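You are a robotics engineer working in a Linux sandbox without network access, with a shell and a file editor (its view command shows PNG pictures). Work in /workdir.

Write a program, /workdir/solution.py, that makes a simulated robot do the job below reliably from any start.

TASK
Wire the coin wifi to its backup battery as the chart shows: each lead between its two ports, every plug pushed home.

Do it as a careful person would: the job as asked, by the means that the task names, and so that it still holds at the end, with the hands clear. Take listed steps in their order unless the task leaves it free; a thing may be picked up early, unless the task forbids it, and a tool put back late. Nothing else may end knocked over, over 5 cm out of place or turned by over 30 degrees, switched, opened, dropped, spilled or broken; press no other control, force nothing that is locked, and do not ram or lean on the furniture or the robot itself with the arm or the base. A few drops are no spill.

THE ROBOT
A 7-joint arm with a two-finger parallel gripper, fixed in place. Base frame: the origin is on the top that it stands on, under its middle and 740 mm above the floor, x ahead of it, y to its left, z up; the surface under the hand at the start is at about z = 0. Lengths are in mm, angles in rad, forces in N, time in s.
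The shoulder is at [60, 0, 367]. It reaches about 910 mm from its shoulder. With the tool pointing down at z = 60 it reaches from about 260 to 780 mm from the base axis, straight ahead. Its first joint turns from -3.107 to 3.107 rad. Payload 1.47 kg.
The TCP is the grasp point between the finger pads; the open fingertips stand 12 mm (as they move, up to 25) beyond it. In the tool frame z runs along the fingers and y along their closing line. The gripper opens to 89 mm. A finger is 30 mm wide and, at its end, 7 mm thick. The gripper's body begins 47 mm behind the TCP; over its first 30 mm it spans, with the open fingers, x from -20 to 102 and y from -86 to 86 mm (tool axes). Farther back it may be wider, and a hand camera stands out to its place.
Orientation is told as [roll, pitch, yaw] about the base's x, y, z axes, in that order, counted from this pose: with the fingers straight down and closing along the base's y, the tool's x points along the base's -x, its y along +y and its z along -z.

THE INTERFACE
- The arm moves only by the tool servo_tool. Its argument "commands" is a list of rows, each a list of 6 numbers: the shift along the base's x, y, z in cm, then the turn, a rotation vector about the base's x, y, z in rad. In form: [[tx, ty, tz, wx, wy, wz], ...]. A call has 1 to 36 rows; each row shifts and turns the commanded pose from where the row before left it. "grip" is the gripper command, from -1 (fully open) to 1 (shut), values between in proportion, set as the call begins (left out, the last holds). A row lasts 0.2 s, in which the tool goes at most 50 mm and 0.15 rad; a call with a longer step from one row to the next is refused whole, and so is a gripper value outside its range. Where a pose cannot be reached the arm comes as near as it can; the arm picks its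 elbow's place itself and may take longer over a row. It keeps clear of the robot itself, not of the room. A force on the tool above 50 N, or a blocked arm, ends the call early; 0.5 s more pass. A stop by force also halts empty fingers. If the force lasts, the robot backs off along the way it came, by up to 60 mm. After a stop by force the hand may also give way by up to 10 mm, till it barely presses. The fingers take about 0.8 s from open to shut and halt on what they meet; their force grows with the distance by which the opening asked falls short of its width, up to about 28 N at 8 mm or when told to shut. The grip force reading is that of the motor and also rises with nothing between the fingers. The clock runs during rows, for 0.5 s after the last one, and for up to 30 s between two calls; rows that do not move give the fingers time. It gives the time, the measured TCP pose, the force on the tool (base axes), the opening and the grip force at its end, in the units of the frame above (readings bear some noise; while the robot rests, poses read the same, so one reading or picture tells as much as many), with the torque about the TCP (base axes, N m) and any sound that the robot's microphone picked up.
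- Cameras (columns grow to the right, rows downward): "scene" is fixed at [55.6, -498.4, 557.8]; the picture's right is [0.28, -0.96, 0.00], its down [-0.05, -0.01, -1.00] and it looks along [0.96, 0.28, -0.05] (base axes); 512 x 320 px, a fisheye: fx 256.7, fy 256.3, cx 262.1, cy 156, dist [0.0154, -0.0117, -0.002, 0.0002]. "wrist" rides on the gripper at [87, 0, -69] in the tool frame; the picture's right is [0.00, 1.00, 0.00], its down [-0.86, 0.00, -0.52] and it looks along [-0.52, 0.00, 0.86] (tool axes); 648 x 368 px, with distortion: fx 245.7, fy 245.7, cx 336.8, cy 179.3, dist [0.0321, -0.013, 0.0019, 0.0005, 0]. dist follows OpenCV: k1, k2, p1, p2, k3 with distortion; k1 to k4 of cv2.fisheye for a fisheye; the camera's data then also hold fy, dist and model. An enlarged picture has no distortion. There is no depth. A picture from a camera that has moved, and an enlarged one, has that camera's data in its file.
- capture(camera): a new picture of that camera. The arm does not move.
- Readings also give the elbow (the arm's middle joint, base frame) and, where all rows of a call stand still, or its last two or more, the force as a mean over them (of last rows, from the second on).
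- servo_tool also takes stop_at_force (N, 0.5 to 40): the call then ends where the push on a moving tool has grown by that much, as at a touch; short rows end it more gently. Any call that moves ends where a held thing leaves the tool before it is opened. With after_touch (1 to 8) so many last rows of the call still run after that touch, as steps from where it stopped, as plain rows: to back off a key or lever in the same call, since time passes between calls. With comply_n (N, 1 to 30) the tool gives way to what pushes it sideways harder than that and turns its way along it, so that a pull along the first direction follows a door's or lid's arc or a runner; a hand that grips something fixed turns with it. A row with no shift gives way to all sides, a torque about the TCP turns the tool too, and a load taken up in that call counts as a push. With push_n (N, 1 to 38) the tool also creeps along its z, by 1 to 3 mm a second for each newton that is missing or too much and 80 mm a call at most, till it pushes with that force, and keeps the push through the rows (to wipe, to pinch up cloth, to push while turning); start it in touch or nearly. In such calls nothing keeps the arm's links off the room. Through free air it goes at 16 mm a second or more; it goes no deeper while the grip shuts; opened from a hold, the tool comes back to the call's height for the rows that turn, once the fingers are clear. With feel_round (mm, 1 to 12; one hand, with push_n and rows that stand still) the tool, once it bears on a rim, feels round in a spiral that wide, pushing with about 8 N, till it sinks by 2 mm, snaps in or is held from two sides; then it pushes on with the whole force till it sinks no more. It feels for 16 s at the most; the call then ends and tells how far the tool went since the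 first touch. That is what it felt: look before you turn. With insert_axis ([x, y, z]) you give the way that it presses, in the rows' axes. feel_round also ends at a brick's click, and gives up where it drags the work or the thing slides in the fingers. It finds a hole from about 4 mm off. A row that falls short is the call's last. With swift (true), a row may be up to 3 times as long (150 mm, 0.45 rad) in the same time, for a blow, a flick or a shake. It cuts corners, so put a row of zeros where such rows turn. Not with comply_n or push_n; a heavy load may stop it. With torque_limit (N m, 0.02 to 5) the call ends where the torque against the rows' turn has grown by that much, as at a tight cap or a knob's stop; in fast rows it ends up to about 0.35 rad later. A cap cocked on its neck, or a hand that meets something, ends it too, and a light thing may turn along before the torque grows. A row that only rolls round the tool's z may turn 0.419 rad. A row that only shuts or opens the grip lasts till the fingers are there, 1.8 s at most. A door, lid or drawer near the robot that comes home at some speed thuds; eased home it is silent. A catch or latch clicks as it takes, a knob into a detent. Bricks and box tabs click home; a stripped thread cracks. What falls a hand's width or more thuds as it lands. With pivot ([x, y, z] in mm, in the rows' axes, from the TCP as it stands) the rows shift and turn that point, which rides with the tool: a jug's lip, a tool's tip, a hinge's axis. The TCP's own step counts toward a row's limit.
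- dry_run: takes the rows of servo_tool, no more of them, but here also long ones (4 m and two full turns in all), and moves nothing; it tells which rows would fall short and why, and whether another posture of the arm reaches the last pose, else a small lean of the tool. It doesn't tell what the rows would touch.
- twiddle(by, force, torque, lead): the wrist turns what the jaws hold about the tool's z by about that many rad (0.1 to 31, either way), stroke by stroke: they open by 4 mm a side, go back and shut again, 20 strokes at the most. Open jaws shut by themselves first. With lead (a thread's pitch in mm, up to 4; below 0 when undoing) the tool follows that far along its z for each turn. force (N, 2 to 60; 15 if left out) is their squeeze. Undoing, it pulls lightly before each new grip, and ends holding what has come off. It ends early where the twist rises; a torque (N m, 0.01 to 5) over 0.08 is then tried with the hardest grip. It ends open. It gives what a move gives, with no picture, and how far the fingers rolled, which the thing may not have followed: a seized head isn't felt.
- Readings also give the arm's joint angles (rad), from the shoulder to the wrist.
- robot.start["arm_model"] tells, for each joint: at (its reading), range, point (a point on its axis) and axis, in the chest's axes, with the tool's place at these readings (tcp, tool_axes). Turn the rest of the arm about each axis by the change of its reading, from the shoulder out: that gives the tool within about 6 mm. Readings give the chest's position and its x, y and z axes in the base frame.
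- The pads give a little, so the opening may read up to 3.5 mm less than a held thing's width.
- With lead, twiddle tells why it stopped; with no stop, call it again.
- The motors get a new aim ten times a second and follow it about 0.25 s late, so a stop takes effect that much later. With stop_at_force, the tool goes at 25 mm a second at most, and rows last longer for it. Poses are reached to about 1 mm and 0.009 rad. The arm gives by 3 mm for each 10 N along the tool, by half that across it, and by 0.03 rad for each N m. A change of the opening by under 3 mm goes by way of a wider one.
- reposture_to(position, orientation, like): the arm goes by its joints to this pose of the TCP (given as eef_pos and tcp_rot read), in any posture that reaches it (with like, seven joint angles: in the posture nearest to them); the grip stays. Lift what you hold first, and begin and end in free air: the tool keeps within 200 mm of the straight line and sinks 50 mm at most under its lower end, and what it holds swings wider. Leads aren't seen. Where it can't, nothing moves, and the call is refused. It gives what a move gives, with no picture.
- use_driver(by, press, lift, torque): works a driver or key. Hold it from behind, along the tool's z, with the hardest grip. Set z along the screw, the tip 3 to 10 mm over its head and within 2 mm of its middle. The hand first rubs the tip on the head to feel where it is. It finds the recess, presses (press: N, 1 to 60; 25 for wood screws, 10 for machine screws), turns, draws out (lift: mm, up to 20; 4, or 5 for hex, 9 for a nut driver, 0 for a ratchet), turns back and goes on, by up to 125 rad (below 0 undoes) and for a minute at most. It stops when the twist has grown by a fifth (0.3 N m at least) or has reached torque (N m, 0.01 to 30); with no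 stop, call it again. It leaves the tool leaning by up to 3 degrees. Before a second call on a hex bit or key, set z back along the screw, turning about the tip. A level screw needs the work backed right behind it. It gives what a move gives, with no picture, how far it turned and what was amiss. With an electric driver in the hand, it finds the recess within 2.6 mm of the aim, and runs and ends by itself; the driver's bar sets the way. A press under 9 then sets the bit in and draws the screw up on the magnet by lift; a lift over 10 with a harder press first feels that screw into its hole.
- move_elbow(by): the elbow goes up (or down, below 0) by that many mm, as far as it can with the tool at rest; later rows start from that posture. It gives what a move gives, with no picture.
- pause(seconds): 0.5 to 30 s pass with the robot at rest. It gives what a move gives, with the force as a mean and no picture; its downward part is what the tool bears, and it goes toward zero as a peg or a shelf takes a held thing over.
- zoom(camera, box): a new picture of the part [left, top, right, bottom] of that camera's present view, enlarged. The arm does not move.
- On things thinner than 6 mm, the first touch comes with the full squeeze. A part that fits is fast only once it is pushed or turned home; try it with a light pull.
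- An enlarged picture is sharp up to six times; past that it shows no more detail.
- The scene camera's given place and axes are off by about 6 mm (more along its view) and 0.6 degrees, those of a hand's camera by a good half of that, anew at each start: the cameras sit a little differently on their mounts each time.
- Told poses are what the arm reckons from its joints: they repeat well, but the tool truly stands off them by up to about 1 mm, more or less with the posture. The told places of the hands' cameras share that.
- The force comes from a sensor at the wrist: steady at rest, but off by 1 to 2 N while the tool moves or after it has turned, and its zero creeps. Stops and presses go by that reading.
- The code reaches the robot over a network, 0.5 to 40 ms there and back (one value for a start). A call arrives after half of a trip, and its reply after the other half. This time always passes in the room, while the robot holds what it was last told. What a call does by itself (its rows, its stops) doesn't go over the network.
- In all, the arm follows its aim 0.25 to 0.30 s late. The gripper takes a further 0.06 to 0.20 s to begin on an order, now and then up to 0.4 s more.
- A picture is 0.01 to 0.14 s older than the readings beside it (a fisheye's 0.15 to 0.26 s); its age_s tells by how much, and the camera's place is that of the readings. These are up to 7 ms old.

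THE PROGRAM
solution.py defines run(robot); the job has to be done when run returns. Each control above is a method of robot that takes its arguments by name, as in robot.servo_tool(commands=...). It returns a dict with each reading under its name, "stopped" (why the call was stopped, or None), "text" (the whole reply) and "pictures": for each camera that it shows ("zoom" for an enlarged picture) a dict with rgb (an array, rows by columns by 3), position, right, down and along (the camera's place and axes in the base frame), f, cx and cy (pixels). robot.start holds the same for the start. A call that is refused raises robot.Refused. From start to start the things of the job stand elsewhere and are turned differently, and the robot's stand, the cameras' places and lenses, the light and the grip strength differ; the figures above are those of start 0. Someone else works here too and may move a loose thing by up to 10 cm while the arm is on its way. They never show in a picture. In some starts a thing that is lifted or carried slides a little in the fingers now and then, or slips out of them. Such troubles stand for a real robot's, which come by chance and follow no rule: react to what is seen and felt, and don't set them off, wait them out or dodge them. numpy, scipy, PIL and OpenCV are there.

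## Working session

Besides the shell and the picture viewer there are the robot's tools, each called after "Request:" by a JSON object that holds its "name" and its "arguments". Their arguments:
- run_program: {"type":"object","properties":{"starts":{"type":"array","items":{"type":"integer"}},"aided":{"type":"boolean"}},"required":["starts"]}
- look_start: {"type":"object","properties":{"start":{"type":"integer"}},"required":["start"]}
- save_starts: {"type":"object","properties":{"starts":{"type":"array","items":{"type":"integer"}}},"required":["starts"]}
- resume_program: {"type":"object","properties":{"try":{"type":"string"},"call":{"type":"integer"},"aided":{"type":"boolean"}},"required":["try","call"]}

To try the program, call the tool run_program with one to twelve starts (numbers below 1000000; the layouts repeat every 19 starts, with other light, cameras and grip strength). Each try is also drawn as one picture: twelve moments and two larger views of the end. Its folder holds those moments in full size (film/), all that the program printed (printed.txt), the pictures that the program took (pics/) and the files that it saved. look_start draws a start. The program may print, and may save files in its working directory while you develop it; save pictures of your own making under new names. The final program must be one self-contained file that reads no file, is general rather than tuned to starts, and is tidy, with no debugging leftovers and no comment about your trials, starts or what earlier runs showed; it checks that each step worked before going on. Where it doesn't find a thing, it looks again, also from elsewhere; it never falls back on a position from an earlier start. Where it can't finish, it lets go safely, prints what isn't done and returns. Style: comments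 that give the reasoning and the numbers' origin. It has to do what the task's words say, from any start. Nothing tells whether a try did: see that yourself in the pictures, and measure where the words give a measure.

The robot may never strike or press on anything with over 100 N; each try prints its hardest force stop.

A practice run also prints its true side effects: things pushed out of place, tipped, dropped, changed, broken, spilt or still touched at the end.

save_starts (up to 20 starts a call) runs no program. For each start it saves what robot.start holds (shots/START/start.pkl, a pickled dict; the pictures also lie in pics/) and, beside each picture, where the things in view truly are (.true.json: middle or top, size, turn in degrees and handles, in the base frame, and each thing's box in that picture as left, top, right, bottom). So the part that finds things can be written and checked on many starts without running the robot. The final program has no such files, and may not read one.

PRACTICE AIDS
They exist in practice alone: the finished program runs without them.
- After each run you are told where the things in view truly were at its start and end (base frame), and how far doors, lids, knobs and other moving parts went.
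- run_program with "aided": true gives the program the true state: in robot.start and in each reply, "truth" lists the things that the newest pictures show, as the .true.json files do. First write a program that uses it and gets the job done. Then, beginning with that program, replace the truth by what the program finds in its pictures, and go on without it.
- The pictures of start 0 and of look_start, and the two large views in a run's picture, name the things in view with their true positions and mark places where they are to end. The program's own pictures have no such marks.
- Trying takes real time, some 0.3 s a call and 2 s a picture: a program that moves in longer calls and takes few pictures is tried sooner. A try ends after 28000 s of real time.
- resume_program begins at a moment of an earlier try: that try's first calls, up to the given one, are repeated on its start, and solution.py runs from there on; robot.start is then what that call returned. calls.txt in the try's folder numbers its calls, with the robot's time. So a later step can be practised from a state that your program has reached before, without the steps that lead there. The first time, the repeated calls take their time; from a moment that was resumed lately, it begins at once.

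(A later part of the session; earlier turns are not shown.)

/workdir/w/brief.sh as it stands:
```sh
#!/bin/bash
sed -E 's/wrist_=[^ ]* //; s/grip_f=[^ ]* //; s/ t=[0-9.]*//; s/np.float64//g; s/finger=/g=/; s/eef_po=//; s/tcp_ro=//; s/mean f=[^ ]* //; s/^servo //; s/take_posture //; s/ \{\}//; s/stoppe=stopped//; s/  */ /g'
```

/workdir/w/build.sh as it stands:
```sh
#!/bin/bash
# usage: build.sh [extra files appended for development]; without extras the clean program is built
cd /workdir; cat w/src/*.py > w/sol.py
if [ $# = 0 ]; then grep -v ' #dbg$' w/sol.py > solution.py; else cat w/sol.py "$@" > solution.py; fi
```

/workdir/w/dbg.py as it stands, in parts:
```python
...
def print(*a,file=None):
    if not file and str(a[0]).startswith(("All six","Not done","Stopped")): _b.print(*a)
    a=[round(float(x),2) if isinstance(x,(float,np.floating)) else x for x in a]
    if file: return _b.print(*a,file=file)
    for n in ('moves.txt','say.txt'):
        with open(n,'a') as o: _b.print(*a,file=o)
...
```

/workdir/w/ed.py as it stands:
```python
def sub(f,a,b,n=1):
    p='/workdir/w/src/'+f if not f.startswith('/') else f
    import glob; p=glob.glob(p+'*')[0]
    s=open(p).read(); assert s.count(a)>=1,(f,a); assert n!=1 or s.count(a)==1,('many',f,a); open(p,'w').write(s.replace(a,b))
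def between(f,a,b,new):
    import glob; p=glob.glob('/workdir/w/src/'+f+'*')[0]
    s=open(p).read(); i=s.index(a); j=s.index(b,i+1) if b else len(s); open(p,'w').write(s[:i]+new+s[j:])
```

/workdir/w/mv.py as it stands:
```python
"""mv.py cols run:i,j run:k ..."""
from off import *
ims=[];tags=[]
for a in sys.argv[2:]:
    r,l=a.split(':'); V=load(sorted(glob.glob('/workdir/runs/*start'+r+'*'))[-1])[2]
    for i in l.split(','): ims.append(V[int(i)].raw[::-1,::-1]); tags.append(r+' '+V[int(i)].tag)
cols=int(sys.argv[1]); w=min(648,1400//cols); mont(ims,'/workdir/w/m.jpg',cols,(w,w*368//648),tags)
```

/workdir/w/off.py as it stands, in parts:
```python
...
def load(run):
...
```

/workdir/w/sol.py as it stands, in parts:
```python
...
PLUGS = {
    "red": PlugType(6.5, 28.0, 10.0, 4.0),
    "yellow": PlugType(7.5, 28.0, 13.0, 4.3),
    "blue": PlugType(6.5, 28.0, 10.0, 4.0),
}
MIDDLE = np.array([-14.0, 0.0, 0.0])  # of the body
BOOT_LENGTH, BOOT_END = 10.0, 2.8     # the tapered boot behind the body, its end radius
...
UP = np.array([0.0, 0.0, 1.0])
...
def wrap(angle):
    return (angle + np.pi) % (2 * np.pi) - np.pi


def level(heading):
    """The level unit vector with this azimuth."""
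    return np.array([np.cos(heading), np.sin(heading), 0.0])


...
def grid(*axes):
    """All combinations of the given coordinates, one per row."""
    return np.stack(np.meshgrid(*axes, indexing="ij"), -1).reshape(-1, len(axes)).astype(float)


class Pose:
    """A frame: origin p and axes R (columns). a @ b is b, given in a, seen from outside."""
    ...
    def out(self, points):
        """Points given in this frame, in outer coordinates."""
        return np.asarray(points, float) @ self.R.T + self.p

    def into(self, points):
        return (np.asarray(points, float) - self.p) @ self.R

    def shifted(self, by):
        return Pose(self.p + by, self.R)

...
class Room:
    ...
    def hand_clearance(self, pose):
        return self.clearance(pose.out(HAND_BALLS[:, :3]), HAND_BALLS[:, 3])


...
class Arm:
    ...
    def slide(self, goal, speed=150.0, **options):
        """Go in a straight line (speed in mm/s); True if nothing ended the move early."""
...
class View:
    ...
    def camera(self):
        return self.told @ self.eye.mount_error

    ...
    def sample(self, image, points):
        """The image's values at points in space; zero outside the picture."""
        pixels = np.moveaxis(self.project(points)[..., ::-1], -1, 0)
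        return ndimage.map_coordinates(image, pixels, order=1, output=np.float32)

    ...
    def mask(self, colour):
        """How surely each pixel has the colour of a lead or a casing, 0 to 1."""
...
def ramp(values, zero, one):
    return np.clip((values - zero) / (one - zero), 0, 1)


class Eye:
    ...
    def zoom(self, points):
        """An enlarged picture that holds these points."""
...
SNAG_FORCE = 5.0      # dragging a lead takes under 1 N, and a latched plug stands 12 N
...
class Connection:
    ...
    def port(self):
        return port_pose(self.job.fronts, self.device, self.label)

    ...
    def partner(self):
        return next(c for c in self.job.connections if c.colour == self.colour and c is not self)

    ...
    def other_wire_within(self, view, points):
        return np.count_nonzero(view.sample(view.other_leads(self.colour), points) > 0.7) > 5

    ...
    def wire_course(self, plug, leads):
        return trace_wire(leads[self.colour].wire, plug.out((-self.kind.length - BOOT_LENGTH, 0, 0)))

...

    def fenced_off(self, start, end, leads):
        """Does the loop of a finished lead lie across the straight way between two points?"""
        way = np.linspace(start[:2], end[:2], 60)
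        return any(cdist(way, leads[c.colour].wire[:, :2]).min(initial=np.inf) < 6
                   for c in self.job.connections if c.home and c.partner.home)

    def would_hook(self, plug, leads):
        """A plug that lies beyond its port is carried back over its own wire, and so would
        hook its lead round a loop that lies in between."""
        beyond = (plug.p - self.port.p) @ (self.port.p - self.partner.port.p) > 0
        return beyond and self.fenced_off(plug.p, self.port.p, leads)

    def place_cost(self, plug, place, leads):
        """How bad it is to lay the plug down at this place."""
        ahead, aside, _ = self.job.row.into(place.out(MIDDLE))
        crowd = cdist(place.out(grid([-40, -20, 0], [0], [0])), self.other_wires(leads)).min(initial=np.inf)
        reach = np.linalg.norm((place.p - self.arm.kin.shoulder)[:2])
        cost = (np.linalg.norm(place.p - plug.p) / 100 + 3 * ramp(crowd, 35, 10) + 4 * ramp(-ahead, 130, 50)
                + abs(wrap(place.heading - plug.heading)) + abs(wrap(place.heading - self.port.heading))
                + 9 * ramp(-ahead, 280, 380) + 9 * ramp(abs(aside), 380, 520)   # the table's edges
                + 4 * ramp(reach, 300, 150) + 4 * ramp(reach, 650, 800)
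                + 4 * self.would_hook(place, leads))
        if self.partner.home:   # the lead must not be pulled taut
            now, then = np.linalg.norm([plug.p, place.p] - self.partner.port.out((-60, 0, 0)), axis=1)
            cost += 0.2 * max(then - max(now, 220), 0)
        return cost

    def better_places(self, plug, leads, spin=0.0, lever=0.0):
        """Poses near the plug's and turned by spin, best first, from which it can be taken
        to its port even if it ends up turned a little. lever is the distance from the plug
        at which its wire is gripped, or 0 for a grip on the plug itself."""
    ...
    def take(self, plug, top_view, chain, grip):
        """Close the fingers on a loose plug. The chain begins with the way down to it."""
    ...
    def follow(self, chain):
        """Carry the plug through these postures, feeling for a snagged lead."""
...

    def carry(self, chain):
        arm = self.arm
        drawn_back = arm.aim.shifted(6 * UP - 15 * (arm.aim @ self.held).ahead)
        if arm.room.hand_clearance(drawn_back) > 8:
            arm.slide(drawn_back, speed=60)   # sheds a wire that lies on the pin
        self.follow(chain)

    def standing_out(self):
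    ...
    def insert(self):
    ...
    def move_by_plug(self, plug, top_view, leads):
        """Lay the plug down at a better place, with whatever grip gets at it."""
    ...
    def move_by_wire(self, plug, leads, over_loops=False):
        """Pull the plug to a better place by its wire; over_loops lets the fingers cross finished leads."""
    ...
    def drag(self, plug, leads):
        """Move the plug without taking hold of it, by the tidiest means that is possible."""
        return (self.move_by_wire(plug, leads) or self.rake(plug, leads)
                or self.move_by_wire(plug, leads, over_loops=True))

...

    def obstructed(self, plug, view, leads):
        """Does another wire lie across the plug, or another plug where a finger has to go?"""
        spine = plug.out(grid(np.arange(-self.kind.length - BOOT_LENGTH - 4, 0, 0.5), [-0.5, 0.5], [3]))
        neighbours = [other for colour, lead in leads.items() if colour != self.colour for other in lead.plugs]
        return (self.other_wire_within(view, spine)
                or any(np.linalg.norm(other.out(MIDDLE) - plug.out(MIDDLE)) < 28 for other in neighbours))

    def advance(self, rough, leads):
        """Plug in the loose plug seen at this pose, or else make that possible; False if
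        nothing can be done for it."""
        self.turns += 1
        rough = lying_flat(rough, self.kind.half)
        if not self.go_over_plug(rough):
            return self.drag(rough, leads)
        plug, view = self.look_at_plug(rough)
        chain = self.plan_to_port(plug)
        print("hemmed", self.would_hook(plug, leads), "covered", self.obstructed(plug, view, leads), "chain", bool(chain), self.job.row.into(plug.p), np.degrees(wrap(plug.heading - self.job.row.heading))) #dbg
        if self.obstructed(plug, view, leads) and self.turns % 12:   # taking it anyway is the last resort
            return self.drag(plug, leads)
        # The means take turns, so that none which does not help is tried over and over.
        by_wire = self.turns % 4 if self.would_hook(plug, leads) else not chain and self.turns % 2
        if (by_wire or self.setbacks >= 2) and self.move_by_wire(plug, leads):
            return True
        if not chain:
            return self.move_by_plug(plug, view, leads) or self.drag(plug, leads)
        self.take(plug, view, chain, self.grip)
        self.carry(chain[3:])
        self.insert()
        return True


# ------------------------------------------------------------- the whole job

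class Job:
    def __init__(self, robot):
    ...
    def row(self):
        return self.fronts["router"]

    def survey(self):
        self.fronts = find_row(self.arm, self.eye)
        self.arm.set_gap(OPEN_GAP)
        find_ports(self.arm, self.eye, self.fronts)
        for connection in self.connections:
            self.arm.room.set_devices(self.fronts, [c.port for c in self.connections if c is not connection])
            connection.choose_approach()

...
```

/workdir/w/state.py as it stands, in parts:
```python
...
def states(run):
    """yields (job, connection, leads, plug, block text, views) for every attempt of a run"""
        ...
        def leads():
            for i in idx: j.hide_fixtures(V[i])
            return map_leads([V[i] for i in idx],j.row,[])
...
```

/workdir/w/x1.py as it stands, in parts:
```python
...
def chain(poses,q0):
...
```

```bash
cd /workdir/w && python3 mv.py 3 5023:27,29,31,33,37,41,42,45,49 4034:31,33,37; grep -n -A12 "^move by wire" ../runs/034_start5023/moves.txt | grep -E "move by|pull_wire.*5.0|towed" | ./brief.sh | cut -c1-190 | sed -n 4,24p
```

```text
174-servo set_gap<pull_wire {'grip': 1.0} [141.4,-569.7,25.2] [-0.003,0.0,1.868] force=[0.2,-0.3,0.5] g=3.5 joint =[-1.45,0.843,0.023,1.745,-0.024,0.553,-0.141]
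176-servo slide<pull_wire [141.3,-569.2,33.3] [-0.003,0.0,1.868] force=[0.2,0.1,-0.7] g=3.5 joint =[-1.45,0.822,0.023,1.754,-0.023,0.565,-0.143]
177-servo slide<pull_wire {'stop_at_force': 5.0} [67.6,-612.2,34.2] [-0.005,0.0,1.868] force=[0.9,1.5,0.0] g=3.5 joint =[-1.571,0.918,0.014,1.56,-0.012,0.665,-0.279]
178-towed 3.5
194:move by wire 210 Grip(lean=(0.0), roll=(0.0), flip=False) [-114.01 35.67 8.06] [-217.91 -24.36 7.5 ] 
201-servo set_gap<pull_wire {'grip': 1.0} [97.3,-609.8,25.4] [0.002,-0.002,1.969] force=[-0.1,0.6,0.2] g=3.5 joint =[-1.492,0.935,-0.019,1.559,0.023,0.649,-0.349]
204-servo slide<pull_wire {'stop_at_force': 5.0} in row 2: the force on the tool changed by as much as was asked; the comman [57.2,-632.7,33.4] [-0.003,-0.007,1.969] force=[2.1,2.4,0.0] g=3.
205-towed 3.5
221:move by wire 162 Grip(lean=(0.0), roll=(0.0), flip=False) [-116.59 25.85 8.06] [-220.5 -34.18 7.5 ] 
231-servo slide<pull_wire {'stop_at_force': 5.0} in row 2: the force on the tool changed by as much as was asked; the comman [56.9,-568.7,33.0] [-0.002,-0.007,1.25] force=[2.0,2.0,-0.1] g=3.
232-towed 3.5
274:move by wire 235 Grip(lean=(0.3490658503988659), roll=(0.0), flip=True) [-127.35 42.85 7.63] [-127.33 -42.15 7.5 ] 
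284-servo slide<pull_wire {'stop_at_force': 5.0} in row 3: the force on the tool changed by as much as was asked; the comman [103.2,-693.4,35.5] [0.0,-0.342,-1.365] force=[0.9,2.9,0.2] g=2.8
285-towed 2.8
301:move by wire 75 Grip(lean=(0.0), roll=(0.0), flip=False) [-103.38 7.38 8.25] [-103.36 -77.62 7.5 ] 
310-servo slide<pull_wire [159.9,-513.5,33.7] [0.002,-0.003,1.164] force=[0.2,0.1,-0.2] g=3.5 joint =[-1.396,0.705,0.016,1.99,-0.024,0.45,0.618]
311-servo slide<pull_wire {'stop_at_force': 5.0} in row 2: the force on the tool changed by as much as was asked; the comman [161.8,-536.2,32.6] [0.005,-0.016,1.166] force=[1.0,2.8,0.4] g=3.
312-towed 3.5
336:move by wire 104 Grip(lean=(0.0), roll=(0.0), flip=False) [-89.51 42.61 6. ] [-236.71 -42.43 7.5 ] 
343-servo set_gap<pull_wire {'grip': 1.0} [172.7,-508.3,25.1] [-0.002,0.0,1.354] force=[0.2,-0.1,-0.2] g=3.5 joint =[-1.318,0.723,-0.031,1.995,0.056,0.424,0.394]
346-servo slide<pull_wire {'stop_at_force': 5.0} [25.2,-593.0,33.4] [-0.002,0.0,1.354] force=[0.3,0.1,0.0] g=3.5 joint =[-1.583,0.871,-0.052,1.658,0.073,0.614,0.112]
```

View /workdir/w/m.jpg

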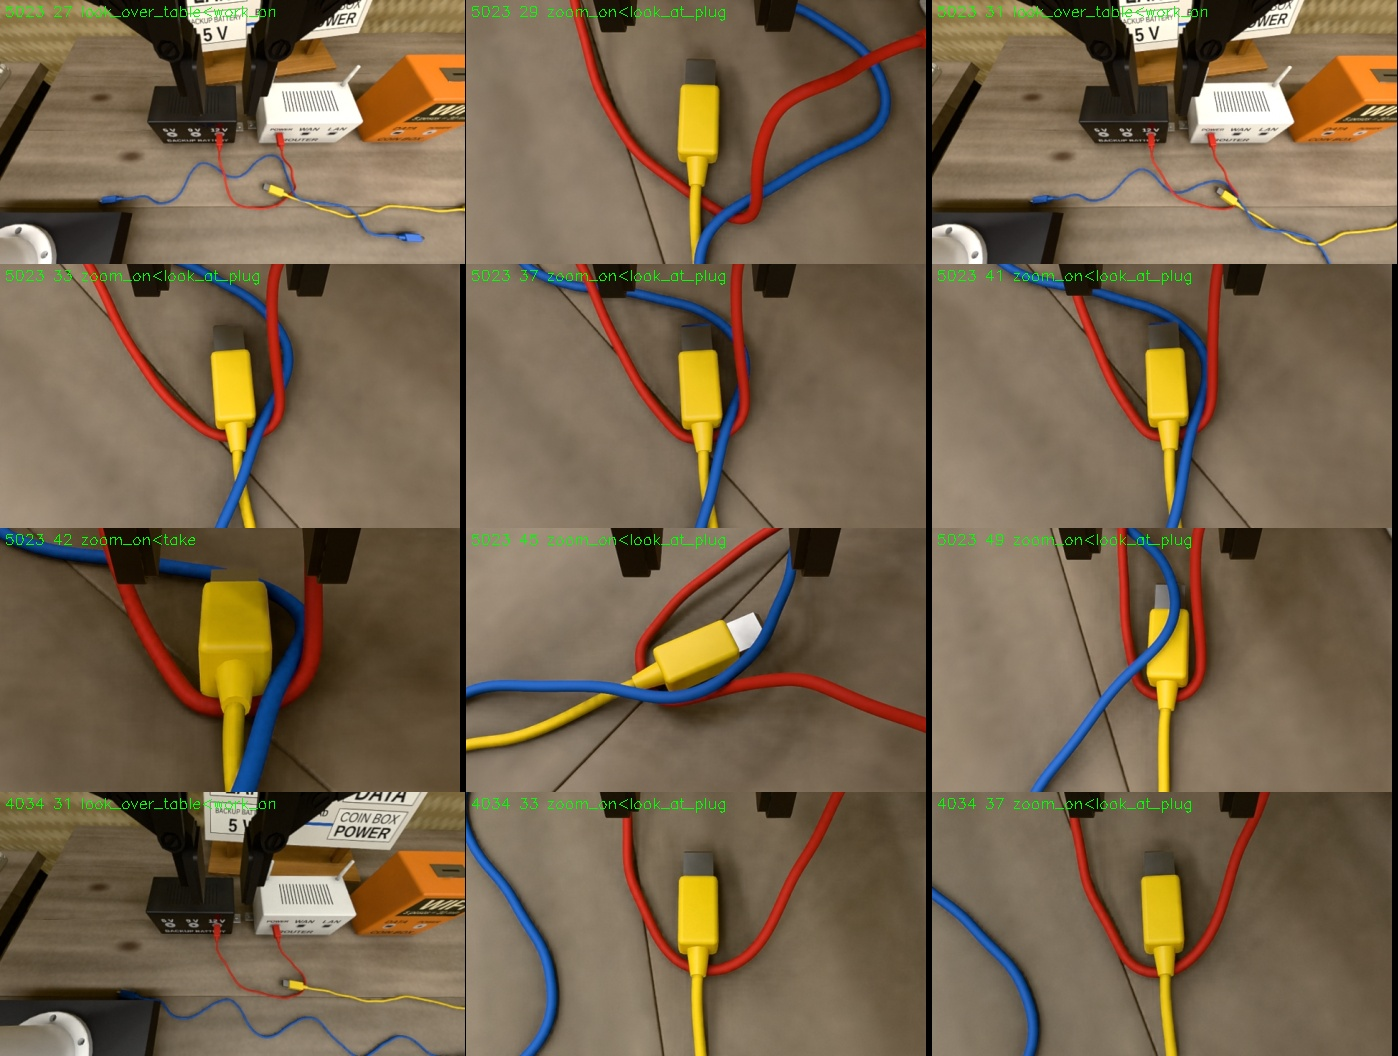

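```bash
cd /workdir/w && cat src/d_view.py src/h_map.py; cat off.py ed.py
```

```text
# ----------------------------------------------------------------- pictures

GRAIN = 0.04   # added to the brightness, so that the grain in dark parts is not taken for colour


class View:
    """One wrist picture, with the means to look up what it shows at points in space."""

    def __init__(self, eye, picture, tool, gap):
        self.eye, self.tool, self.gap = eye, tool, gap
        self.raw = np.asarray(picture["rgb"])
        axes = np.column_stack([picture["right"], picture["down"], picture["along"]])
        self.told = Pose(picture["position"], Rotation.from_matrix(axes).as_matrix())
        self.focal = np.array([picture["f"], picture.get("fy", picture["f"])])
        self.centre = np.array([picture["cx"], picture["cy"]])
        self.dist = np.array(picture.get("dist", np.zeros(5)), float)
        self.cache = {}
        self.unhidden = np.ones(self.raw.shape[:2], np.float32)
        # The fingers and their links block part of the view; opening draws their tips back.
        inner, tip = gap / 2 - 1, np.interp(gap, [30, 45, FULL_GAP], [TIP[2], 24, 12.4]) + 3
        finger = np.vstack([grid([-17, 17], [inner, inner + 16], [tip]),
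                            grid([-17, 17], [inner - 3, inner + 55], [-50])])
        for side in (1, -1):
            self.hide(tool.out(finger * [1, side, 1]))

    @property
    def camera(self):
        return self.told @ self.eye.mount_error

    def project(self, points):
        local = self.camera.into(points)
        # The lens polynomial folds back far outside the picture; such points are clipped.
        flat = local[..., :2] / np.maximum(local[..., 2:], 1e-3)
        x, y = np.moveaxis(np.clip(flat, [-1.6, -1.0], [1.6, 1.0]), -1, 0)
        k1, k2, p1, p2, k3 = self.dist
        r2 = x * x + y * y
        radial = 1 + r2 * (k1 + r2 * (k2 + r2 * k3))
        bent = np.stack([x * radial + 2 * p1 * x * y + p2 * (r2 + 2 * x * x),
                         y * radial + p1 * (r2 + 2 * y * y) + 2 * p2 * x * y], -1)
        return bent * self.focal + self.centre

    def sample(self, image, points):
        """The image's values at points in space; zero outside the picture."""
        pixels = np.moveaxis(self.project(points)[..., ::-1], -1, 0)
        return ndimage.map_coordinates(image, pixels, order=1, output=np.float32)

    @property
    def rgb(self):
        """White-balanced, 0 to 1, with the grain smoothed."""
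        if "rgb" not in self.cache:
            smooth = cv2.GaussianBlur(self.raw.astype(np.float32) / 255, (0, 0), 0.7)
            self.cache["rgb"] = smooth * self.eye.gains.astype(np.float32)
        return self.cache["rgb"]

    def hide(self, corners):
        """Mark what lies behind a convex body as unseen."""
        cv2.fillConvexPoly(self.unhidden, cv2.convexHull(self.project(corners).round().astype(np.int32)), 0)

    def tint(self, colour):
        """How strongly each pixel leans to a lead's colour: zero or less for grey and wood.

        Hues are near 3 (red), 27 (orange), 47 (yellow) and 218 degrees (blue). The wood's
        is near 32, so the measures for red and yellow are made to vanish there.
        """
        r, g, b = np.moveaxis(self.rgb, -1, 0)
        most = self.rgb.max(-1)
        if colour == "yellow":   # deep shadows on the wood turn yellowish, hence the 0.25
            return 1.5 * (g - b - 1.2 * np.abs(r - g)) / (most + 0.25)
        return (r - g - 1.5 * np.abs(g - b) if colour == "red" else b - r) / (most + GRAIN)

    def mask(self, colour):
        """How surely each pixel has the colour of a lead or a casing, 0 to 1."""
        if colour not in self.cache:
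            r, g, b = np.moveaxis(self.rgb, -1, 0)
            most, least = self.rgb.max(-1), self.rgb.min(-1)
            usual = np.median(most)
            if colour in PLUGS:
                sure = ramp(self.tint(colour), 0.14, 0.32)
            elif colour == "orange":
                # Wood stays below 0.2; the coin box stays above 0.35 even where it mirrors a lamp.
                sure = ramp(np.minimum(r - g, 2 * (g - b)) / (most + GRAIN), 0.24, 0.32) * ramp(most / usual, 0.6, 1.2)
            elif colour == "white":
                sure = ramp(least / (most + GRAIN), 0.7, 0.82) * ramp(least / usual, 0.6, 1.3)
            else:
                sure = ramp(most / usual, 0.85, 0.55)
            self.cache[colour] = sure
        return self.cache[colour]

    def other_leads(self, colour):
        return np.max([self.mask(other) for other in PLUGS if other != colour], axis=0)


def ramp(values, zero, one):
    return np.clip((values - zero) / (one - zero), 0, 1)


class Eye:
    """The wrist camera, with what is learnt about it during the run."""

    def __init__(self, arm):
        self.arm = arm
        self.mount_error = Pose()   # the true camera in the frame of the told one
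        self.gains = np.ones(3)
        self.first = View(self, arm.robot.start["pictures"]["wrist"], arm.pose, arm.gap)
        self.mount = arm.pose.inverse() @ self.first.told

    def look(self):
        self.arm.settle()
        picture = self.arm.robot.capture(camera="wrist")["pictures"]["wrist"]
        return View(self, picture, self.arm.pose, self.arm.gap)

    def zoom(self, points):
        """An enlarged picture that holds these points."""
        self.arm.settle()
        # The camera rides on the tool, so the first view tells where they appear.
        pixels = self.first.project(self.first.tool.out(self.arm.pose.into(points)))
        size = np.array(self.first.raw.shape[1::-1])
        half = size * np.clip((np.ptp(pixels, axis=0) / size).max(), 1 / 6, 0.9) / 2
        middle = np.clip((pixels.min(0) + pixels.max(0)) / 2, half, size - half)
        box = [int(round(v)) for v in np.r_[middle - half, middle + half]]
        picture = self.arm.robot.zoom(camera="wrist", box=box)["pictures"]["zoom"]
        return View(self, picture, self.arm.pose, self.arm.gap)

    def balance(self, views):
        """The brightest things in view, the chart and the router, are white."""
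        pixels = np.vstack([view.raw.reshape(-1, 3) for view in views]).astype(float)
        pixels = pixels[pixels.max(1) < 250]
        white = np.median(pixels[pixels.min(1) >= np.percentile(pixels.min(1), 98)], axis=0)
        self.gains = white.mean() / white
        for view in views:
            view.cache.clear()

    def pose_to_see(self, target, heading, dip, distance):
        """The tool pose from which the camera looks at the target, dip below the level."""
        own_dip = np.arcsin(self.mount.R[2, 2])   # with the fingers straight down
        axes = hand_axes(heading, own_dip - dip)
        place = target - distance * (np.cos(dip) * level(heading) - np.sin(dip) * UP)
        return Pose(place - axes @ self.mount.p, axes)


def share_of_colour(views, colour, points):
    """For each point, the share of the views that see it in which it has this colour."""
    seen = sum(view.sample(view.unhidden, points) for view in views)
    coloured = sum(view.sample(view.mask(colour) * view.unhidden, points) for view in views)
    return coloured / (seen + 0.2)


# ------------------------------------------------------------- finding leads

MAP_CELL = 2.0
TABLE_BACK = -200.0   # behind the robot stands another bench, with coloured clutter


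@dataclass
class Lead:
    """What a look over the table showed of one lead."""
    wire: np.ndarray   # points on the table that have its colour
    plugs: list        # rough poses of its loose plugs, the surest first


def map_leads(views, row, disproved):
    """Find the leads on the table before and beside the row (the router's front frame).

    disproved lists the places where a close look found no plug; two such looks rule one out.
    """
    xs, ys = np.arange(-480, 110, MAP_CELL), np.arange(-640, 640, MAP_CELL)
    points = row.out(grid(xs, ys, [6])).reshape(len(xs), len(ys), 3)
    leads = {}
    for colour, kind in PLUGS.items():
        share = share_of_colour(views, colour, points) * (points[..., 0] > TABLE_BACK)
        # Specks are dropped; a wire's piece between two crossings is still larger.
        pieces, _ = ndimage.label(share > 0.35, np.ones((3, 3)))
        wire = (pieces > 0) & (np.bincount(pieces.ravel())[pieces] >= 12)
        found = [identify_plug(views, colour, Pose(points[i, j] * [1, 1, 0] + kind.half * UP, row.R @ turn("z", heading)))
                 for i, j, heading in thick_places(share)]
        plugs = []
        for score, pose in sorted(found, key=lambda entry: -entry[0]):
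            known, refuted = (sum(np.linalg.norm(pose.out(MIDDLE) - other.out(MIDDLE)) < 15 for other in others)
                              for others in (plugs, disproved))
            if score > 0.55 and not known and refuted < 2:
                plugs.append(pose)
        leads[colour] = Lead(points[wire], plugs)
    return leads


def identify_plug(views, colour, middle):
    """Fit a plug to a thick place and tell its ends apart; returns a score and its pose."""
    seeing = [view for view in views if view.sample(view.unhidden, middle.out(grid([-25, 25], [0], [0]))).all()]
    if not seeing:
        return 0.0, middle
    for blur in (2.5, 1.2):
        # The boot and the wire have the plug's colour; the pin has not.
        ahead, behind = (share_of_colour(seeing, colour, middle.out(
            grid(side * np.arange(19, 36, 2), np.arange(-8, 9, 2), [0]))).mean() for side in (1, -1))
        guess = middle @ Pose(R=turn("z", np.pi * (ahead > behind))) @ Pose(-MIDDLE)
        pose, agreement = fit_plug(seeing, colour, guess, (8, 8, 2, 0.05, 0.05, 0.3), (blur,))
        middle = pose @ Pose(MIDDLE)
    return agreement - min(ahead, behind), pose


def thick_places(share):
    """Cells and headings (modulo half a turn) where a plug's body fits into a colour map."""
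    steps = np.arange(-8, 9) * MAP_CELL
    around = grid(steps, steps, [0]).reshape(len(steps), len(steps), 3)
    headings, fills = np.radians(np.arange(0, 180, 10)), []
    for heading in headings:
        along, across, _ = np.moveaxis(np.abs(around @ turn("z", heading)), -1, 0)
        body = ramp(along, 15, 13) * ramp(across, 8, 6)
        fills.append(cv2.filter2D(share, -1, body / body.sum(), borderType=cv2.BORDER_CONSTANT))
    best, which, places = np.max(fills, axis=0), np.argmax(fills, axis=0), []
    while best.max() > 0.55 and len(places) < 5:   # a bare wire fills less than half
        i, j = np.unravel_index(best.argmax(), best.shape)
        places.append((i, j, headings[which[i, j]]))
        cv2.circle(best, (int(j), int(i)), round(30 / MAP_CELL), 0, -1)
    return places


def trace_wire(wire, start):
    """The wire's course in steps of 5 mm, from its point nearest to start to its far end."""
    _, kept = np.unique(np.round(wire[:, :2] / 4), axis=0, return_index=True)
    points = wire[kept]
    spans = cdist(points, points)
    # Hops bridge what other things hide; their extra cost keeps the way on the wire.
    costs = np.where(spans < 100, spans + np.maximum(spans - 7, 0) ** 2 / 8, 0)
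    first = np.linalg.norm(points[:, :2] - start[:2], axis=1).argmin()
    far, came_from = dijkstra(costs, indices=first, return_predecessors=True)
    way = [np.where(np.isfinite(far), far, 0).argmax()]
    while came_from[way[-1]] >= 0:
        way.append(came_from[way[-1]])
    near = cdist(points[way[::-1]], wire) < 8   # the mean of these is the wire's middle
    course = near @ wire / near.sum(1, keepdims=True)
    run = np.r_[0, np.linalg.norm(np.diff(course, axis=0), axis=1).cumsum()]
    return np.column_stack([np.interp(np.arange(0, run[-1] + 1, 5), run, column) for column in course.T])


import sys,pickle,time,glob,json; sys.path.insert(0,'/workdir/w')
from sol import *
from mont import mont
np.set_printoptions(suppress=True,precision=2,linewidth=170)
class Fake:
    def __init__(s,start): s.start=start
def setup(s):
    arm=Arm(Fake(pickle.load(open(f'/workdir/shots/{s%19}/start.pkl','rb')))); return arm,Eye(arm)
def draw_pts(im,v,P,col=(0,255,0),r=1):
    for p in v.project(P).reshape(-1,2): cv2.circle(im,tuple(int(x) for x in (p*16).round()),r*16,col,-1,cv2.LINE_AA,4)
def draw_dev(v,fronts):
    im=(v.raw*(0.6+0.4*v.unhidden[...,None])).astype(np.uint8)
    for n,k in DEVICES.items():
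        C=grid([0,k.depth],[-k.width/2,k.width/2],[0,k.height]); P=v.project(fronts[n].out(C)).round().astype(int)
        for i in range(8):
            for b in (1,2,4):
                if not i&b: cv2.line(im,tuple(map(int,P[i])),tuple(map(int,P[i|b])),(0,255,0),1)
    return im
def load(run):
    if not str(run).startswith('/'): run=glob.glob(f'/workdir/runs/{int(run):03d}_*')[0]
    s=int(run.split('start')[-1].split('_')[0]); arm,eye=setup(s); V=[]
    with open(run+'/views.pkl','rb') as f:
        while True:
            try: e=pickle.load(f)
            except EOFError: break
            v=View(eye,e['pic'],Pose(*e['tool']),e['gap']); v.tag=e['tag']; v.e=e; V.append(v)
    e=V[-1].e; eye.first=V[0]; eye.mount=V[0].tool.inverse()@V[0].told
    eye.mount_error=Pose(*e['err']); eye.gains=e['gains']
    fronts={n:Pose(p,R)@Pose([-h[0],0,-h[2]]) for n,(p,R,h) in zip(DEVICES,e['boxes'][arm.room.fixed:])}
    if fronts: arm.room.set_devices(fronts)
    return arm,eye,V,fronts
def cal(s):
    arm,eye,V,fronts=load(f'/workdir/runs/007_start{s}'); V=[v for v in V if 'run<<' in v.tag]
    for search in (40,8):
        S=[x for v in V for d in DEVICES for x in sight_ports(v,fronts,d,search)]; m=adjust(eye,fronts,S)
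    arm.room.set_devices(fronts)
    return arm,eye,V,fronts
def rect(v,P): return np.dstack([v.sample(v.raw[...,c].astype(np.float32),P) for c in range(3)]).astype(np.uint8)
def draw_plug(v,colour,pose,im=None,col=(0,255,0)):
    im=v.raw.copy() if im is None else im
    k=PLUGS[colour]; body,boot=plug_solids(k); body=np.vstack([body+EDGE_RADIUS*unit(d) for d in grid([-1,0,1],[-1,0,1],[-1,0,1]) if d.any()])
    for s in (body,boot):
        cv2.polylines(im,[cv2.convexHull((v.project(pose.out(s))*16).astype(np.int32))],True,col,1,cv2.LINE_AA,4)
    return im
def sub(f,a,b,n=1):
    p='/workdir/w/src/'+f if not f.startswith('/') else f
    import glob; p=glob.glob(p+'*')[0]
    s=open(p).read(); assert s.count(a)>=1,(f,a); assert n!=1 or s.count(a)==1,('many',f,a); open(p,'w').write(s.replace(a,b))
def between(f,a,b,new):
    import glob; p=glob.glob('/workdir/w/src/'+f+'*')[0]
    s=open(p).read(); i=s.index(a); j=s.index(b,i+1) if b else len(s); open(p,'w').write(s[:i]+new+s[j:])
```

```bash
cd /workdir/w && cat > far.py <<'E'
import pickle,glob,re,sys,numpy as np
np.set_printoptions(suppress=True,precision=0,linewidth=170)
sys.path.insert(0,'.')
from sol import Pose
for run in sorted(glob.glob('/workdir/runs/034_*')+glob.glob('/workdir/runs/02[3-5]_*')):
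    try: f=open(run+'/views.pkl','rb')
    except: continue
    E=[]
    while True:
        try: e=pickle.load(f); e.pop('pic'); E.append(e)
        except EOFError: break
    if not E[-1]['truth'] or len(E[-1]['boxes'])<7: continue
    p,R,h=E[-1]['boxes'][5]; row=Pose(p,R)@Pose([-h[0],0,-h[2]])
    def plugs(es):
        o={}
        for e in es:
            for t in e['truth'] or []:
                if 'plug' in t['name']:
                    q=row.into(t['middle'])[:2]; l=o.setdefault(t['name'].split()[0],[])
                    if not any(np.linalg.norm(q-x)<5 for x in l): l.append(q)
        return o
    for i,e in enumerate(E):
        if 'pull_wire' in e['tag']:
            a=plugs(E[i-3:i]); b=plugs(E[i+1:i+3])
            for c in a:
                if len(a[c])==2 and len(b.get(c,[]))==2:
                    A=np.array(sorted(a[c],key=lambda q:q[1])); B=np.array(sorted(b[c],key=lambda q:q[1])); d=B-A
                    if np.abs(d[:,1]).max()>60: print(run[-13:],i,c,A[:,1],d[:,1])
E
python3 far.py 2>&1 | sort -k3,3 | awk '{print}' | cut -c1-80 | paste - - | head -50
```

```text
               ~^^^^^^^^^^	    a=plugs(E[i-3:i]); b=plugs(E[i+1:i+3])
    q=row.into(t['middle'])[:2]; l=o.setdefault(t['name'].split()[0],[])	KeyError: 'middle'
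  File "/workdir/w/far.py", line 19, in plugs	  File "/workdir/w/far.py", line 24, in <module>
Traceback (most recent call last):	
```

```bash
cd /workdir/w && python3 -c "
import pickle
f=open('/workdir/runs/034_start4025/views.pkl','rb')
for i in range(13): e=pickle.load(f)
print([t for t in e['truth'] if 'plug' in t['name']][0])"
```

```text
{'name': 'red plug', 'centre': [801.0, 212.0, 7.0], 'size': [13.0, 13.0, 48.0], 'yaw': -97.0, 'tilt': 90, 'foot_top_z': [0.0, 13.0]}
```

```bash
cd /workdir/w && sed -i "s/t\['middle'\]/t['centre']/" far.py && python3 far.py 2>&1 | sort -k3,3 | sed 's/_start/ /; s/\. / /g; s/\.\]/]/g; s/  */ /g' | paste - - - | head -50
```

```text
023 3008 53 blue [-277 356] [ -4 -92]	023 3047 46 blue [-240 399] [ -31 -150]	023 3094 39 blue [-444 193] [ -14 -130]
023 3094 43 blue [-458 63] [ -13 -111]	023 3098 45 blue [-453 186] [ -73 -140]	023 3155 42 blue [-453 186] [ -50 -158]
024 4000 49 blue [-207 431] [ -6 -111]	024 4005 50 blue [-433 159] [ 0 -61]	024 4015 52 blue [-277 356] [ -5 -91]
024 4016 14 blue [-240 399] [90 0]	024 4016 66 blue [-167 399] [ -1 -137]	024 5004 46 blue [-240 399] [ 0 -153]
025 4022 53 blue [-312 280] [86 0]	025 4025 31 blue [-444 193] [ -3 -137]	025 4025 35 blue [-447 56] [ -12 -110]
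025 4025 39 blue [-459 -54] [ -23 -113]	025 4029 47 blue [-452 188] [ -70 -137]	025 4034 17 blue [-277 356] [ -4 -89]
025 4035 20 blue [-240 364] [89 1]	025 4035 34 blue [-130 365] [66 2]	025 4035 63 blue [-107 369] [ 0 -80]
025 4035 87 blue [-149 280] [65 0]	025 4036 17 blue [-197 441] [ -1 -67]	025 5024 17 blue [-197 441] [ -1 -68]
025 5024 20 blue [-197 373] [ -3 -62]	025 5024 97 blue [-87 280] [81 0]	034 4025 31 blue [-445 192] [ -2 -136]
034 4025 35 blue [-447 56] [ -13 -111]	034 4025 39 blue [-459 -55] [ -23 -113]	034 4029 48 blue [-452 188] [ -78 -141]
034 4034 56 blue [-277 356] [ -3 -88]	034 4035 14 blue [-240 398] [79 0]	034 5023 14 blue [-239 400] [78 0]
034 5023 82 blue [-227 374] [ -50 -147]	023 3098 14 red [-114 275] [ -2 -161]	023 3134 21 red [-148 181] [64 -1]
023 3134 25 red [-85 179] [110 0]	023 3155 14 red [-114 275] [ -2 -151]	024 4011 15 red [-129 273] [-56 -85]
025 4022 15 red [-79 323] [-152 -157]	025 4029 13 red [-112 276] [ -7 -169]	025 4035 34 red [-98 180] [71 0]
025 4036 113 red [ 55 240] [ 0 -100]	025 4036 27 red [-140 230] [72 80]	025 5023 30 red [-151 180] [70 0]
025 5024 32 red [-83 275] [-15 -69]	034 4029 14 red [-112 276] [ -5 -171]	034 4030 15 red [-130 272] [-56 -83]
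034 4030 25 red [-142 180] [99 0]	023 3008 31 yellow [-230 143] [-98 -89]	023 3008 35 yellow [-328 54] [-50 -82]
023 3047 27 yellow [-317 64] [-61 -72]	023 3048 31 yellow [-313 65] [-28 -68]	023 3048 41 yellow [-340 -55] [62 0]
023 3055 27 yellow [-334 49] [-21 -94]	023 3055 37 yellow [-354 -55] [105 0]	023 3094 39 yellow [-304 78] [-157 -168]
023 3094 43 yellow [-461 -90] [ -94 -108]	023 3134 25 yellow [-360 -3] [110 112]	023 3134 39 yellow [-218 143] [-113 -87]
023 3134 43 yellow [-331 56] [-41 -77]	024 4000 33 yellow [-278 104] [-105 -114]	024 4004 14 yellow [-237 144] [80 84]
024 4004 34 yellow [-157 228] [ -90 -155]	024 4004 38 yellow [-247 73] [-17 -67]	024 4008 14 yellow [-394 -10] [ 7 -61]
024 4008 30 yellow [-300 81] [ -93 -108]	024 4014 34 yellow [-195 192] [ -86 -140]	024 4015 14 yellow [-352 16] [-65 -80]
024 4015 30 yellow [-314 73] [-61 -62]	024 4015 34 yellow [-375 10] [-43 -68]	024 4017 14 yellow [-314 64] [77 53]
024 4017 34 yellow [-239 130] [ -64 -103]	024 5004 27 yellow [-316 69] [-46 -69]	025 4019 33 yellow [-237 139] [-59 -81]
025 4025 31 yellow [-304 78] [-157 -171]	025 4025 35 yellow [-461 -93] [ -93 -108]	025 4025 39 yellow [-554 -201] [-103 -103]
025 4034 36 yellow [-311 75] [-52 -71]	025 4035 34 yellow [-282 81] [71 35]	025 4036 14 yellow [-313 65] [71 54]
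025 4036 27 yellow [-249 62] [ 5 64]	025 5023 40 yellow [-263 120] [-60 -73]	025 5023 48 yellow [-340 36] [-49 -76]
025 5024 14 yellow [-313 65] [77 53]	025 5024 32 yellow [-249 80] [ 62 -26]	034 4025 182 yellow [-682 -348] [ 2 -75]
034 4025 210 yellow [-678 -419] [ 4 129]	034 4025 231 yellow [-665 -282] [167 166]	034 4025 235 yellow [-498 -116] [118 113]
034 4025 266 yellow [-187 57] [ 0 -154]	034 4025 31 yellow [-305 77] [-157 -172]	034 4025 35 yellow [-462 -95] [ -93 -107]
034 4025 39 yellow [-554 -202] [-103 -102]	034 4031 27 yellow [-306 80] [-39 -74]	034 4033 34 yellow [-194 192] [ -91 -141]
034 4034 14 yellow [-352 17] [-64 -71]	034 4034 38 yellow [-370 14] [-46 -73]	034 4035 42 yellow [-389 -20] [-75 -74]
034 4036 14 yellow [-313 65] [72 55]	034 4036 34 yellow [-242 120] [ -79 -108]	034 5023 57 yellow [-384 -2] [-43 -84]
034 5024 14 yellow [-313 65] [77 53]	034 5024 34 yellow [-239 125] [ -60 -100]	
```

```bash
cd /workdir/w && cp -r src src_034 && python3 - <<'E'
from ed import *
sub('i_job','''    def would_hook(self, plug, leads):
        """A plug that lies beyond its port is carried back over its own wire, and so would
        hook its lead round a loop that lies in between."""
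        beyond = (plug.p - self.port.p) @ (self.port.p - self.partner.port.p) > 0
        return beyond and self.fenced_off(plug.p, self.port.p, leads)
''','''    def beyond_port(self, point):
        return (point - self.port.p) @ (self.port.p - self.partner.port.p) > 0

    def behind_loop(self, plug, leads):
        return self.beyond_port(plug.p) and self.fenced_off(plug.p, self.port.p, leads)

    def would_hook(self, plug, leads):
        """A plug that lies beyond its port is carried back over its own wire, and so would hook
        its lead round a loop that lies on it. A wire that is on top shows in one piece."""
        if not self.behind_loop(plug, leads):
            return False
        course = self.wire_course(plug, leads)
        crossings = [k for k, point in enumerate(course)
                     if self.beyond_port(point) and self.fenced_off(point, point, leads)]
        course = course[:max(crossings, default=0) + 6]
        past = course[-1] + grid(np.arange(-10, 11), np.arange(-10, 11), [0])
        view = self.eye.zoom(np.vstack([plug.p, course, past]))
        pieces, _ = ndimage.label(view.mask(self.colour) > 0.5)
        own_piece = pieces == max(view.sample(pieces, [plug.out(MIDDLE)])[0].round(), 0.5)
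        print("hook", len(crossings), len(course), view.sample(own_piece, past).any()) #dbg
        return not view.sample(own_piece, past).any()
''')
sub('i_job','4 * self.would_hook(place, leads))','4 * self.behind_loop(place, leads))')
sub('i_job','''            cost += 0.2 * max(then - max(now, 220), 0)
''','''            cost += 0.2 * max(then - max(now, 220), 0)
        else:   # the wire is stiff enough to shove the next 400 mm of the lead off the table
            wire = np.vstack([plug.p, leads[self.colour].wire])
            ahead, aside, _ = self.job.row.into(wire[cdist([plug.p], wire)[0] < 400] + place.p - plug.p).T
            cost += 12 * (ramp(-ahead, 320, 420) + ramp(abs(aside), 460, 580)).max()
''')
sub('i_job','''    def carry(self, chain):
        arm = self.arm
        drawn_back = arm.aim.shifted(6 * UP - 15 * (arm.aim @ self.held).ahead)
        if arm.room.hand_clearance(drawn_back) > 8:
            arm.slide(drawn_back, speed=60)   # sheds a wire that lies on the pin
        self.follow(chain)
''','''    def draw_out(self, distance):
        """Draw the held plug along its length, out from under a wire."""
        arm = self.arm
        goal = arm.aim.shifted(4 * UP + distance * level((arm.aim @ self.held).heading))
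        if arm.room.hand_clearance(goal) > 8:
            arm.slide(goal, stop_at_force=SNAG_FORCE)
''')
between('i_job','    def obstructed(','    def advance(','''    def crossed(self, plug, view, rear, front):
        """Does another wire lie across the plug between these places on its axis?"""
        return self.other_wire_within(view, plug.out(grid(np.arange(rear, front, 0.5), [-0.5, 0.5], [3])))

    def has_neighbour(self, plug, leads):
        """Does another plug lie where a finger has to go?"""
        return any(np.linalg.norm(other.out(MIDDLE) - plug.out(MIDDLE)) < 28
                   for colour, lead in leads.items() if colour != self.colour for other in lead.plugs)

''')
between('i_job','''        print("hemmed",''','''

# ------------------------------------------------------------- the whole job''','''        shoulder = -self.kind.length
        on_boot, on_body, on_pin = (self.crossed(plug, view, *stretch) for stretch in (
            (shoulder - BOOT_LENGTH - 4, shoulder), (shoulder + 4, 0), (0, self.kind.pin)))
        print("hemmed", self.behind_loop(plug, leads), "covered", on_boot or on_body, "chain", bool(chain), self.job.row.into(plug.p), np.degrees(wrap(plug.heading - self.job.row.heading))) #dbg
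        print("cover", on_boot, on_body, on_pin) #dbg
        # The means take turns, so that none which does not help is tried over and over.
        if (on_body or self.has_neighbour(plug, leads)) and self.turns % 12:
            return self.drag(plug, leads)
        by_wire = self.turns % 4 if self.would_hook(plug, leads) else (on_boot or not chain) and self.turns % 2
        if (by_wire or self.setbacks >= 2) and self.move_by_wire(plug, leads):
            return True
        if not chain:
            return self.move_by_plug(plug, view, leads) or self.drag(plug, leads)
        self.take(plug, view, chain, self.grip)
        if on_boot or on_pin:
            self.draw_out(-15 if on_pin else 40)
        self.follow(chain[3:])
        self.insert()
        return True
''')
E
./build.sh w/dbg.py; sed -n 1,40p state.py; cat > hook.py <<'E'
from off import *
# connectivity test on the stored close views
for a in sys.argv[1:]:
    r,l=a.split(':'); run=sorted(glob.glob('/workdir/runs/*start'+r+'*'))[-1]; V=load(run)[2]
    for i in l.split(','):
        v=V[int(i)]; pieces,n=ndimage.label(v.mask('yellow')>0.5); c=np.bincount(pieces.ravel())[1:]
        print(r,i,sorted(c[c>30])[::-1], v.sample(pieces,[v.camera.out((0,0,200))]), v.sample(pieces==1,[v.camera.out((0,0,200))]))
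E
python3 hook.py 5023:29,33,37,41,45,49 4034:29,33,37 4025:30,34
```

```text
from t2 import *
import re
def nums(s): return [float(x) for x in re.findall(r'-?\d+\.\d*(?:e[-+]\d+)?',s)]
def states(run):
    """yields (job, connection, leads, plug, block text, views) for every attempt of a run"""
    d='/workdir/runs/'+run; arm,eye,V,fr=load(d)
    j=job_for(int(run.split('start')[1].split('_')[0]),fr['router']); j.fronts=fr
    import builtins,sol; sol.print=lambda *a:None
    for c in j.connections:
        j.arm.room.set_devices(fr,[o.port for o in j.connections if o is not c]); c.choose_approach()
    del sol.print
    B=re.split(r'\n== ',open(d+'/moves.txt').read())
    for before,b in zip(B,B[1:]):
        idx=[int(i) for i in re.findall(r'VIEW (\d+) look_over_table',before)]
        c=next(c for c in j.connections if b.startswith(str(c))); j.update_room()
        h=re.search(r'hemmed .*',b); plug=None
        if h: x,y,z,a=nums(h[0]); plug=j.row@Pose((x,y,z),turn('z',np.radians(a)))
        def leads():
            for i in idx: j.hide_fixtures(V[i])
            return map_leads([V[i] for i in idx],j.row,[])
        yield j,c,leads,plug,b,[V[i] for i in idx]
        if 'snap' in b: c.home=True
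if __name__=='__main__':
    for j,c,leads,plug,b,vs in states('013_start1908'):
        if 'neither' in b:
            L=leads(); print(plug.p,np.degrees(plug.heading)); mont([v.raw[::-1,::-1] for v in vs],'m.jpg',2,(648,368),[v.tag for v in vs])
            for p in islice(c.better_places(plug,L,by_wire=True),3): print(p.p)
            course=trace_wire(L['blue'].wire,plug.out((-38,0,0))); print(len(course))
            for k in range(4,min(70,len(course)-3),6):
                spot = Pose(course[k] * [1, 1, 0] + WIRE_RADIUS * UP, turn("z", azimuth(course[k - 2] - course[k + 2])))
                print(k,course[k],round(cdist([spot.p],c.other_wires(L)).min()),[int(j.arm.reaches(g.at(spot,2,0))) for g in other_grips((0,))])
            break
5023 29 [np.int64(8712)] [1.] [1.]
5023 33 [np.int64(7701), np.int64(862)] [2.] [0.]
5023 37 [np.int64(8117), np.int64(295)] [2.] [0.]
5023 41 [np.int64(8465), np.int64(47)] [2.] [0.]
5023 45 [np.int64(8814), np.int64(3795)] [2.] [0.]
5023 49 [np.int64(6892), np.int64(1064)] [2.] [0.]
4034 29 [np.int64(9918)] [1.] [1.]
4034 33 [np.int64(9169)] [1.] [1.]
4034 37 [np.int64(9110)] [1.] [1.]
4025 30 [np.int64(5425), np.int64(2651)] [2.] [0.]
4025 34 [np.int64(6907), np.int64(1587)] [2.] [0.]
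```

```bash
cd /workdir/w && python3 - <<'E'
from ed import *
between('i_job','    def fenced_off(','    def place_cost(','''    def fenced_off(self, start, end, leads):
        """Does the loop of a finished lead lie across the straight way between two points?"""
        return self.job.on_loop(np.linspace(start, end, 60), leads).any()

    def beyond_port(self, points):
        return (points - self.port.p) @ (self.port.p - self.partner.port.p) > 0

    def behind_loop(self, plug, leads):
        return self.beyond_port(plug.p) and self.fenced_off(plug.p, self.port.p, leads)

    def would_hook(self, plug, leads):
        """A plug that lies beyond its port is carried back over its own wire, and so would hook
        its lead round a loop that lies on it. A wire on top of the loop shows in one piece."""
        if not self.behind_loop(plug, leads):
            return False
        course = self.wire_course(plug, leads)
        crossings = np.flatnonzero(self.beyond_port(course) & self.job.on_loop(course, leads))
        course = course[:max(crossings, default=0) + 6]
        patch = grid(np.arange(-10, 11), np.arange(-10, 11), [0])
        ends = [plug.out(MIDDLE) + patch, course[-1] + patch]
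        view = self.eye.zoom(np.vstack([course, *ends]))
        unfinished = [view.mask(colour) > 0.5 for colour in PLUGS if colour not in self.job.finished]
        pieces, _ = ndimage.label(np.any(unfinished, axis=0))
        print("hook", len(crossings), len(course), not np.intersect1d(*view.sample(pieces, ends)).any()) #dbg
        return not np.intersect1d(*view.sample(pieces, ends)).any()

''')
sub('i_job','''    def survey(self):''','''    @property
    def finished(self):
        """The colours of the leads that have both plugs home."""
        return {c.colour for c in self.connections if c.home and c.partner.home}

    def on_loop(self, points, leads):
        """For each point, whether the loop of a finished lead runs through it."""
        loops = np.vstack([np.empty((0, 3))] + [leads[colour].wire for colour in self.finished])
        return cdist(points[:, :2], loops[:, :2]).min(axis=1, initial=np.inf) < 6

    def survey(self):''')
E
./build.sh w/dbg.py; cat > hook.py <<'E'
from state import *
for run in sys.argv[1:]:
    V=load('/workdir/runs/'+run)[2]
    for j,c,leads,plug,b,vs in states(run):
        if 'hemmed True' in b or ('4025' in run and 'covered True' in b):
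            L=leads(); i=int(re.search(r'VIEW (\d+) zoom_on<look_at_plug',b)[1]); c.eye.zoom=lambda p: V[i]
            print(run,i,j.row.into(plug.p),c.would_hook(plug,L),[j.row.into(p.p)[:2].round() for p in islice(c.better_places(plug,L,lever=110),2)],re.findall(r'move by wire.*(\[.*\])',b)[:1])
E
python3 hook.py 034_start4034 034_start5023 034_start4025 034_start4036 2>&1 | cut -c1-170
```

```text
hook 0 6 False
034_start4034 29 [-111.44   87.47    8.87] False [array([-112.,    2.]), array([-112.,  -33.])] ['[-111.58    2.47    7.5 ]']
hook 0 6 False
034_start4034 33 [-114.24   31.74    8.51] False [array([-114.,  -53.]), array([-157.,  -42.])] ['[-174.41  -72.09    7.5 ]']
hook 1 6 False
034_start4034 37 [-112.67   26.78    8.41] False [array([-155.,  -47.]), array([-113.,  -58.])] ['[-155.29  -46.76    7.5 ]']
hook 1 6 False
034_start5023 29 [-104.7    78.06    8.57] False [array([-178.,   36.]), array([-209.,   18.])] ['[-178.3    35.54    7.5 ]']
hook 0 6 False
034_start5023 33 [-114.01   35.67    8.06] False [array([-218.,  -24.]), array([-114.,  -49.])] ['[-217.91  -24.36    7.5 ]']
hook 0 6 False
034_start5023 37 [-116.59   25.85    8.06] False [array([-117.,  -59.]), array([-220.,  -34.])] ['[-220.5   -34.18    7.5 ]']
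hook 0 6 False
034_start5023 41 [-121.07   25.02    8.5 ] False [array([-121.,  -60.]), array([-195.,  -17.])] []
hook 0 6 False
034_start5023 45 [-127.35   42.85    7.63] False [array([-127.,  -42.]), array([-231.,  -17.])] ['[-127.33  -42.15    7.5 ]']
hook 0 6 False
034_start5023 49 [-103.38    7.38    8.25] False [array([-207.,  -53.]), array([-128.,  -36.])] ['[-103.36  -77.62    7.5 ]']
hook 0 6 False
034_start4025 30 [-112.57   90.21    8.31] False [array([-186.,   48.]), array([-217.,   30.])] ['[-112.67  -79.79    7.5 ]']
034_start4025 34 [-93.64 -81.97   8.24] False [array([-167.,  -39.]), array([-198.,  -22.])] ['[-153.7  -185.86    7.5 ]']
034_start4025 38 [-138.74 -190.9     8.21] False [array([-199.,  -87.]), array([-224.,  -44.])] ['[-198.8  -294.78    7.5 ]']
034_start4025 45 [-196.58 -293.8     8.51] False [array([-196., -124.]), array([-281., -147.])] ['[-171.61 -337.12    7.5 ]']
034_start4025 52 [-194.66 -326.37    8.46] False [array([-195., -156.]), array([-280., -179.])] ['[-151.38 -351.4     7.5 ]']
034_start4025 65 [-176.35 -347.31    7.59] False [array([-261., -200.]), array([-133., -372.])] ['[-133.06 -372.33    7.5 ]']
hook 0 6 False
034_start4025 234 [-190.84 -508.92    7.85] False [array([-191., -389.]), array([-191., -339.])] ['[-190.76 -388.92    7.5 ]']
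hook 0 6 False
034_start4025 238 [-179.15 -391.28    8.23] False [array([-179., -341.]), array([-154., -348.])] []
hook 0 6 False
034_start4025 265 [-261.16   68.62    8.29] False [array([-261., -101.]), array([-176.,  -79.])] ['[-261.26 -101.38    7.5 ]']
hook 5 15 True
034_start4036 33 [-82.49 132.21   8.44] True [array([-143.,   28.]), array([-83.,  12.])] ['[-142.7    28.41    7.5 ]']
```

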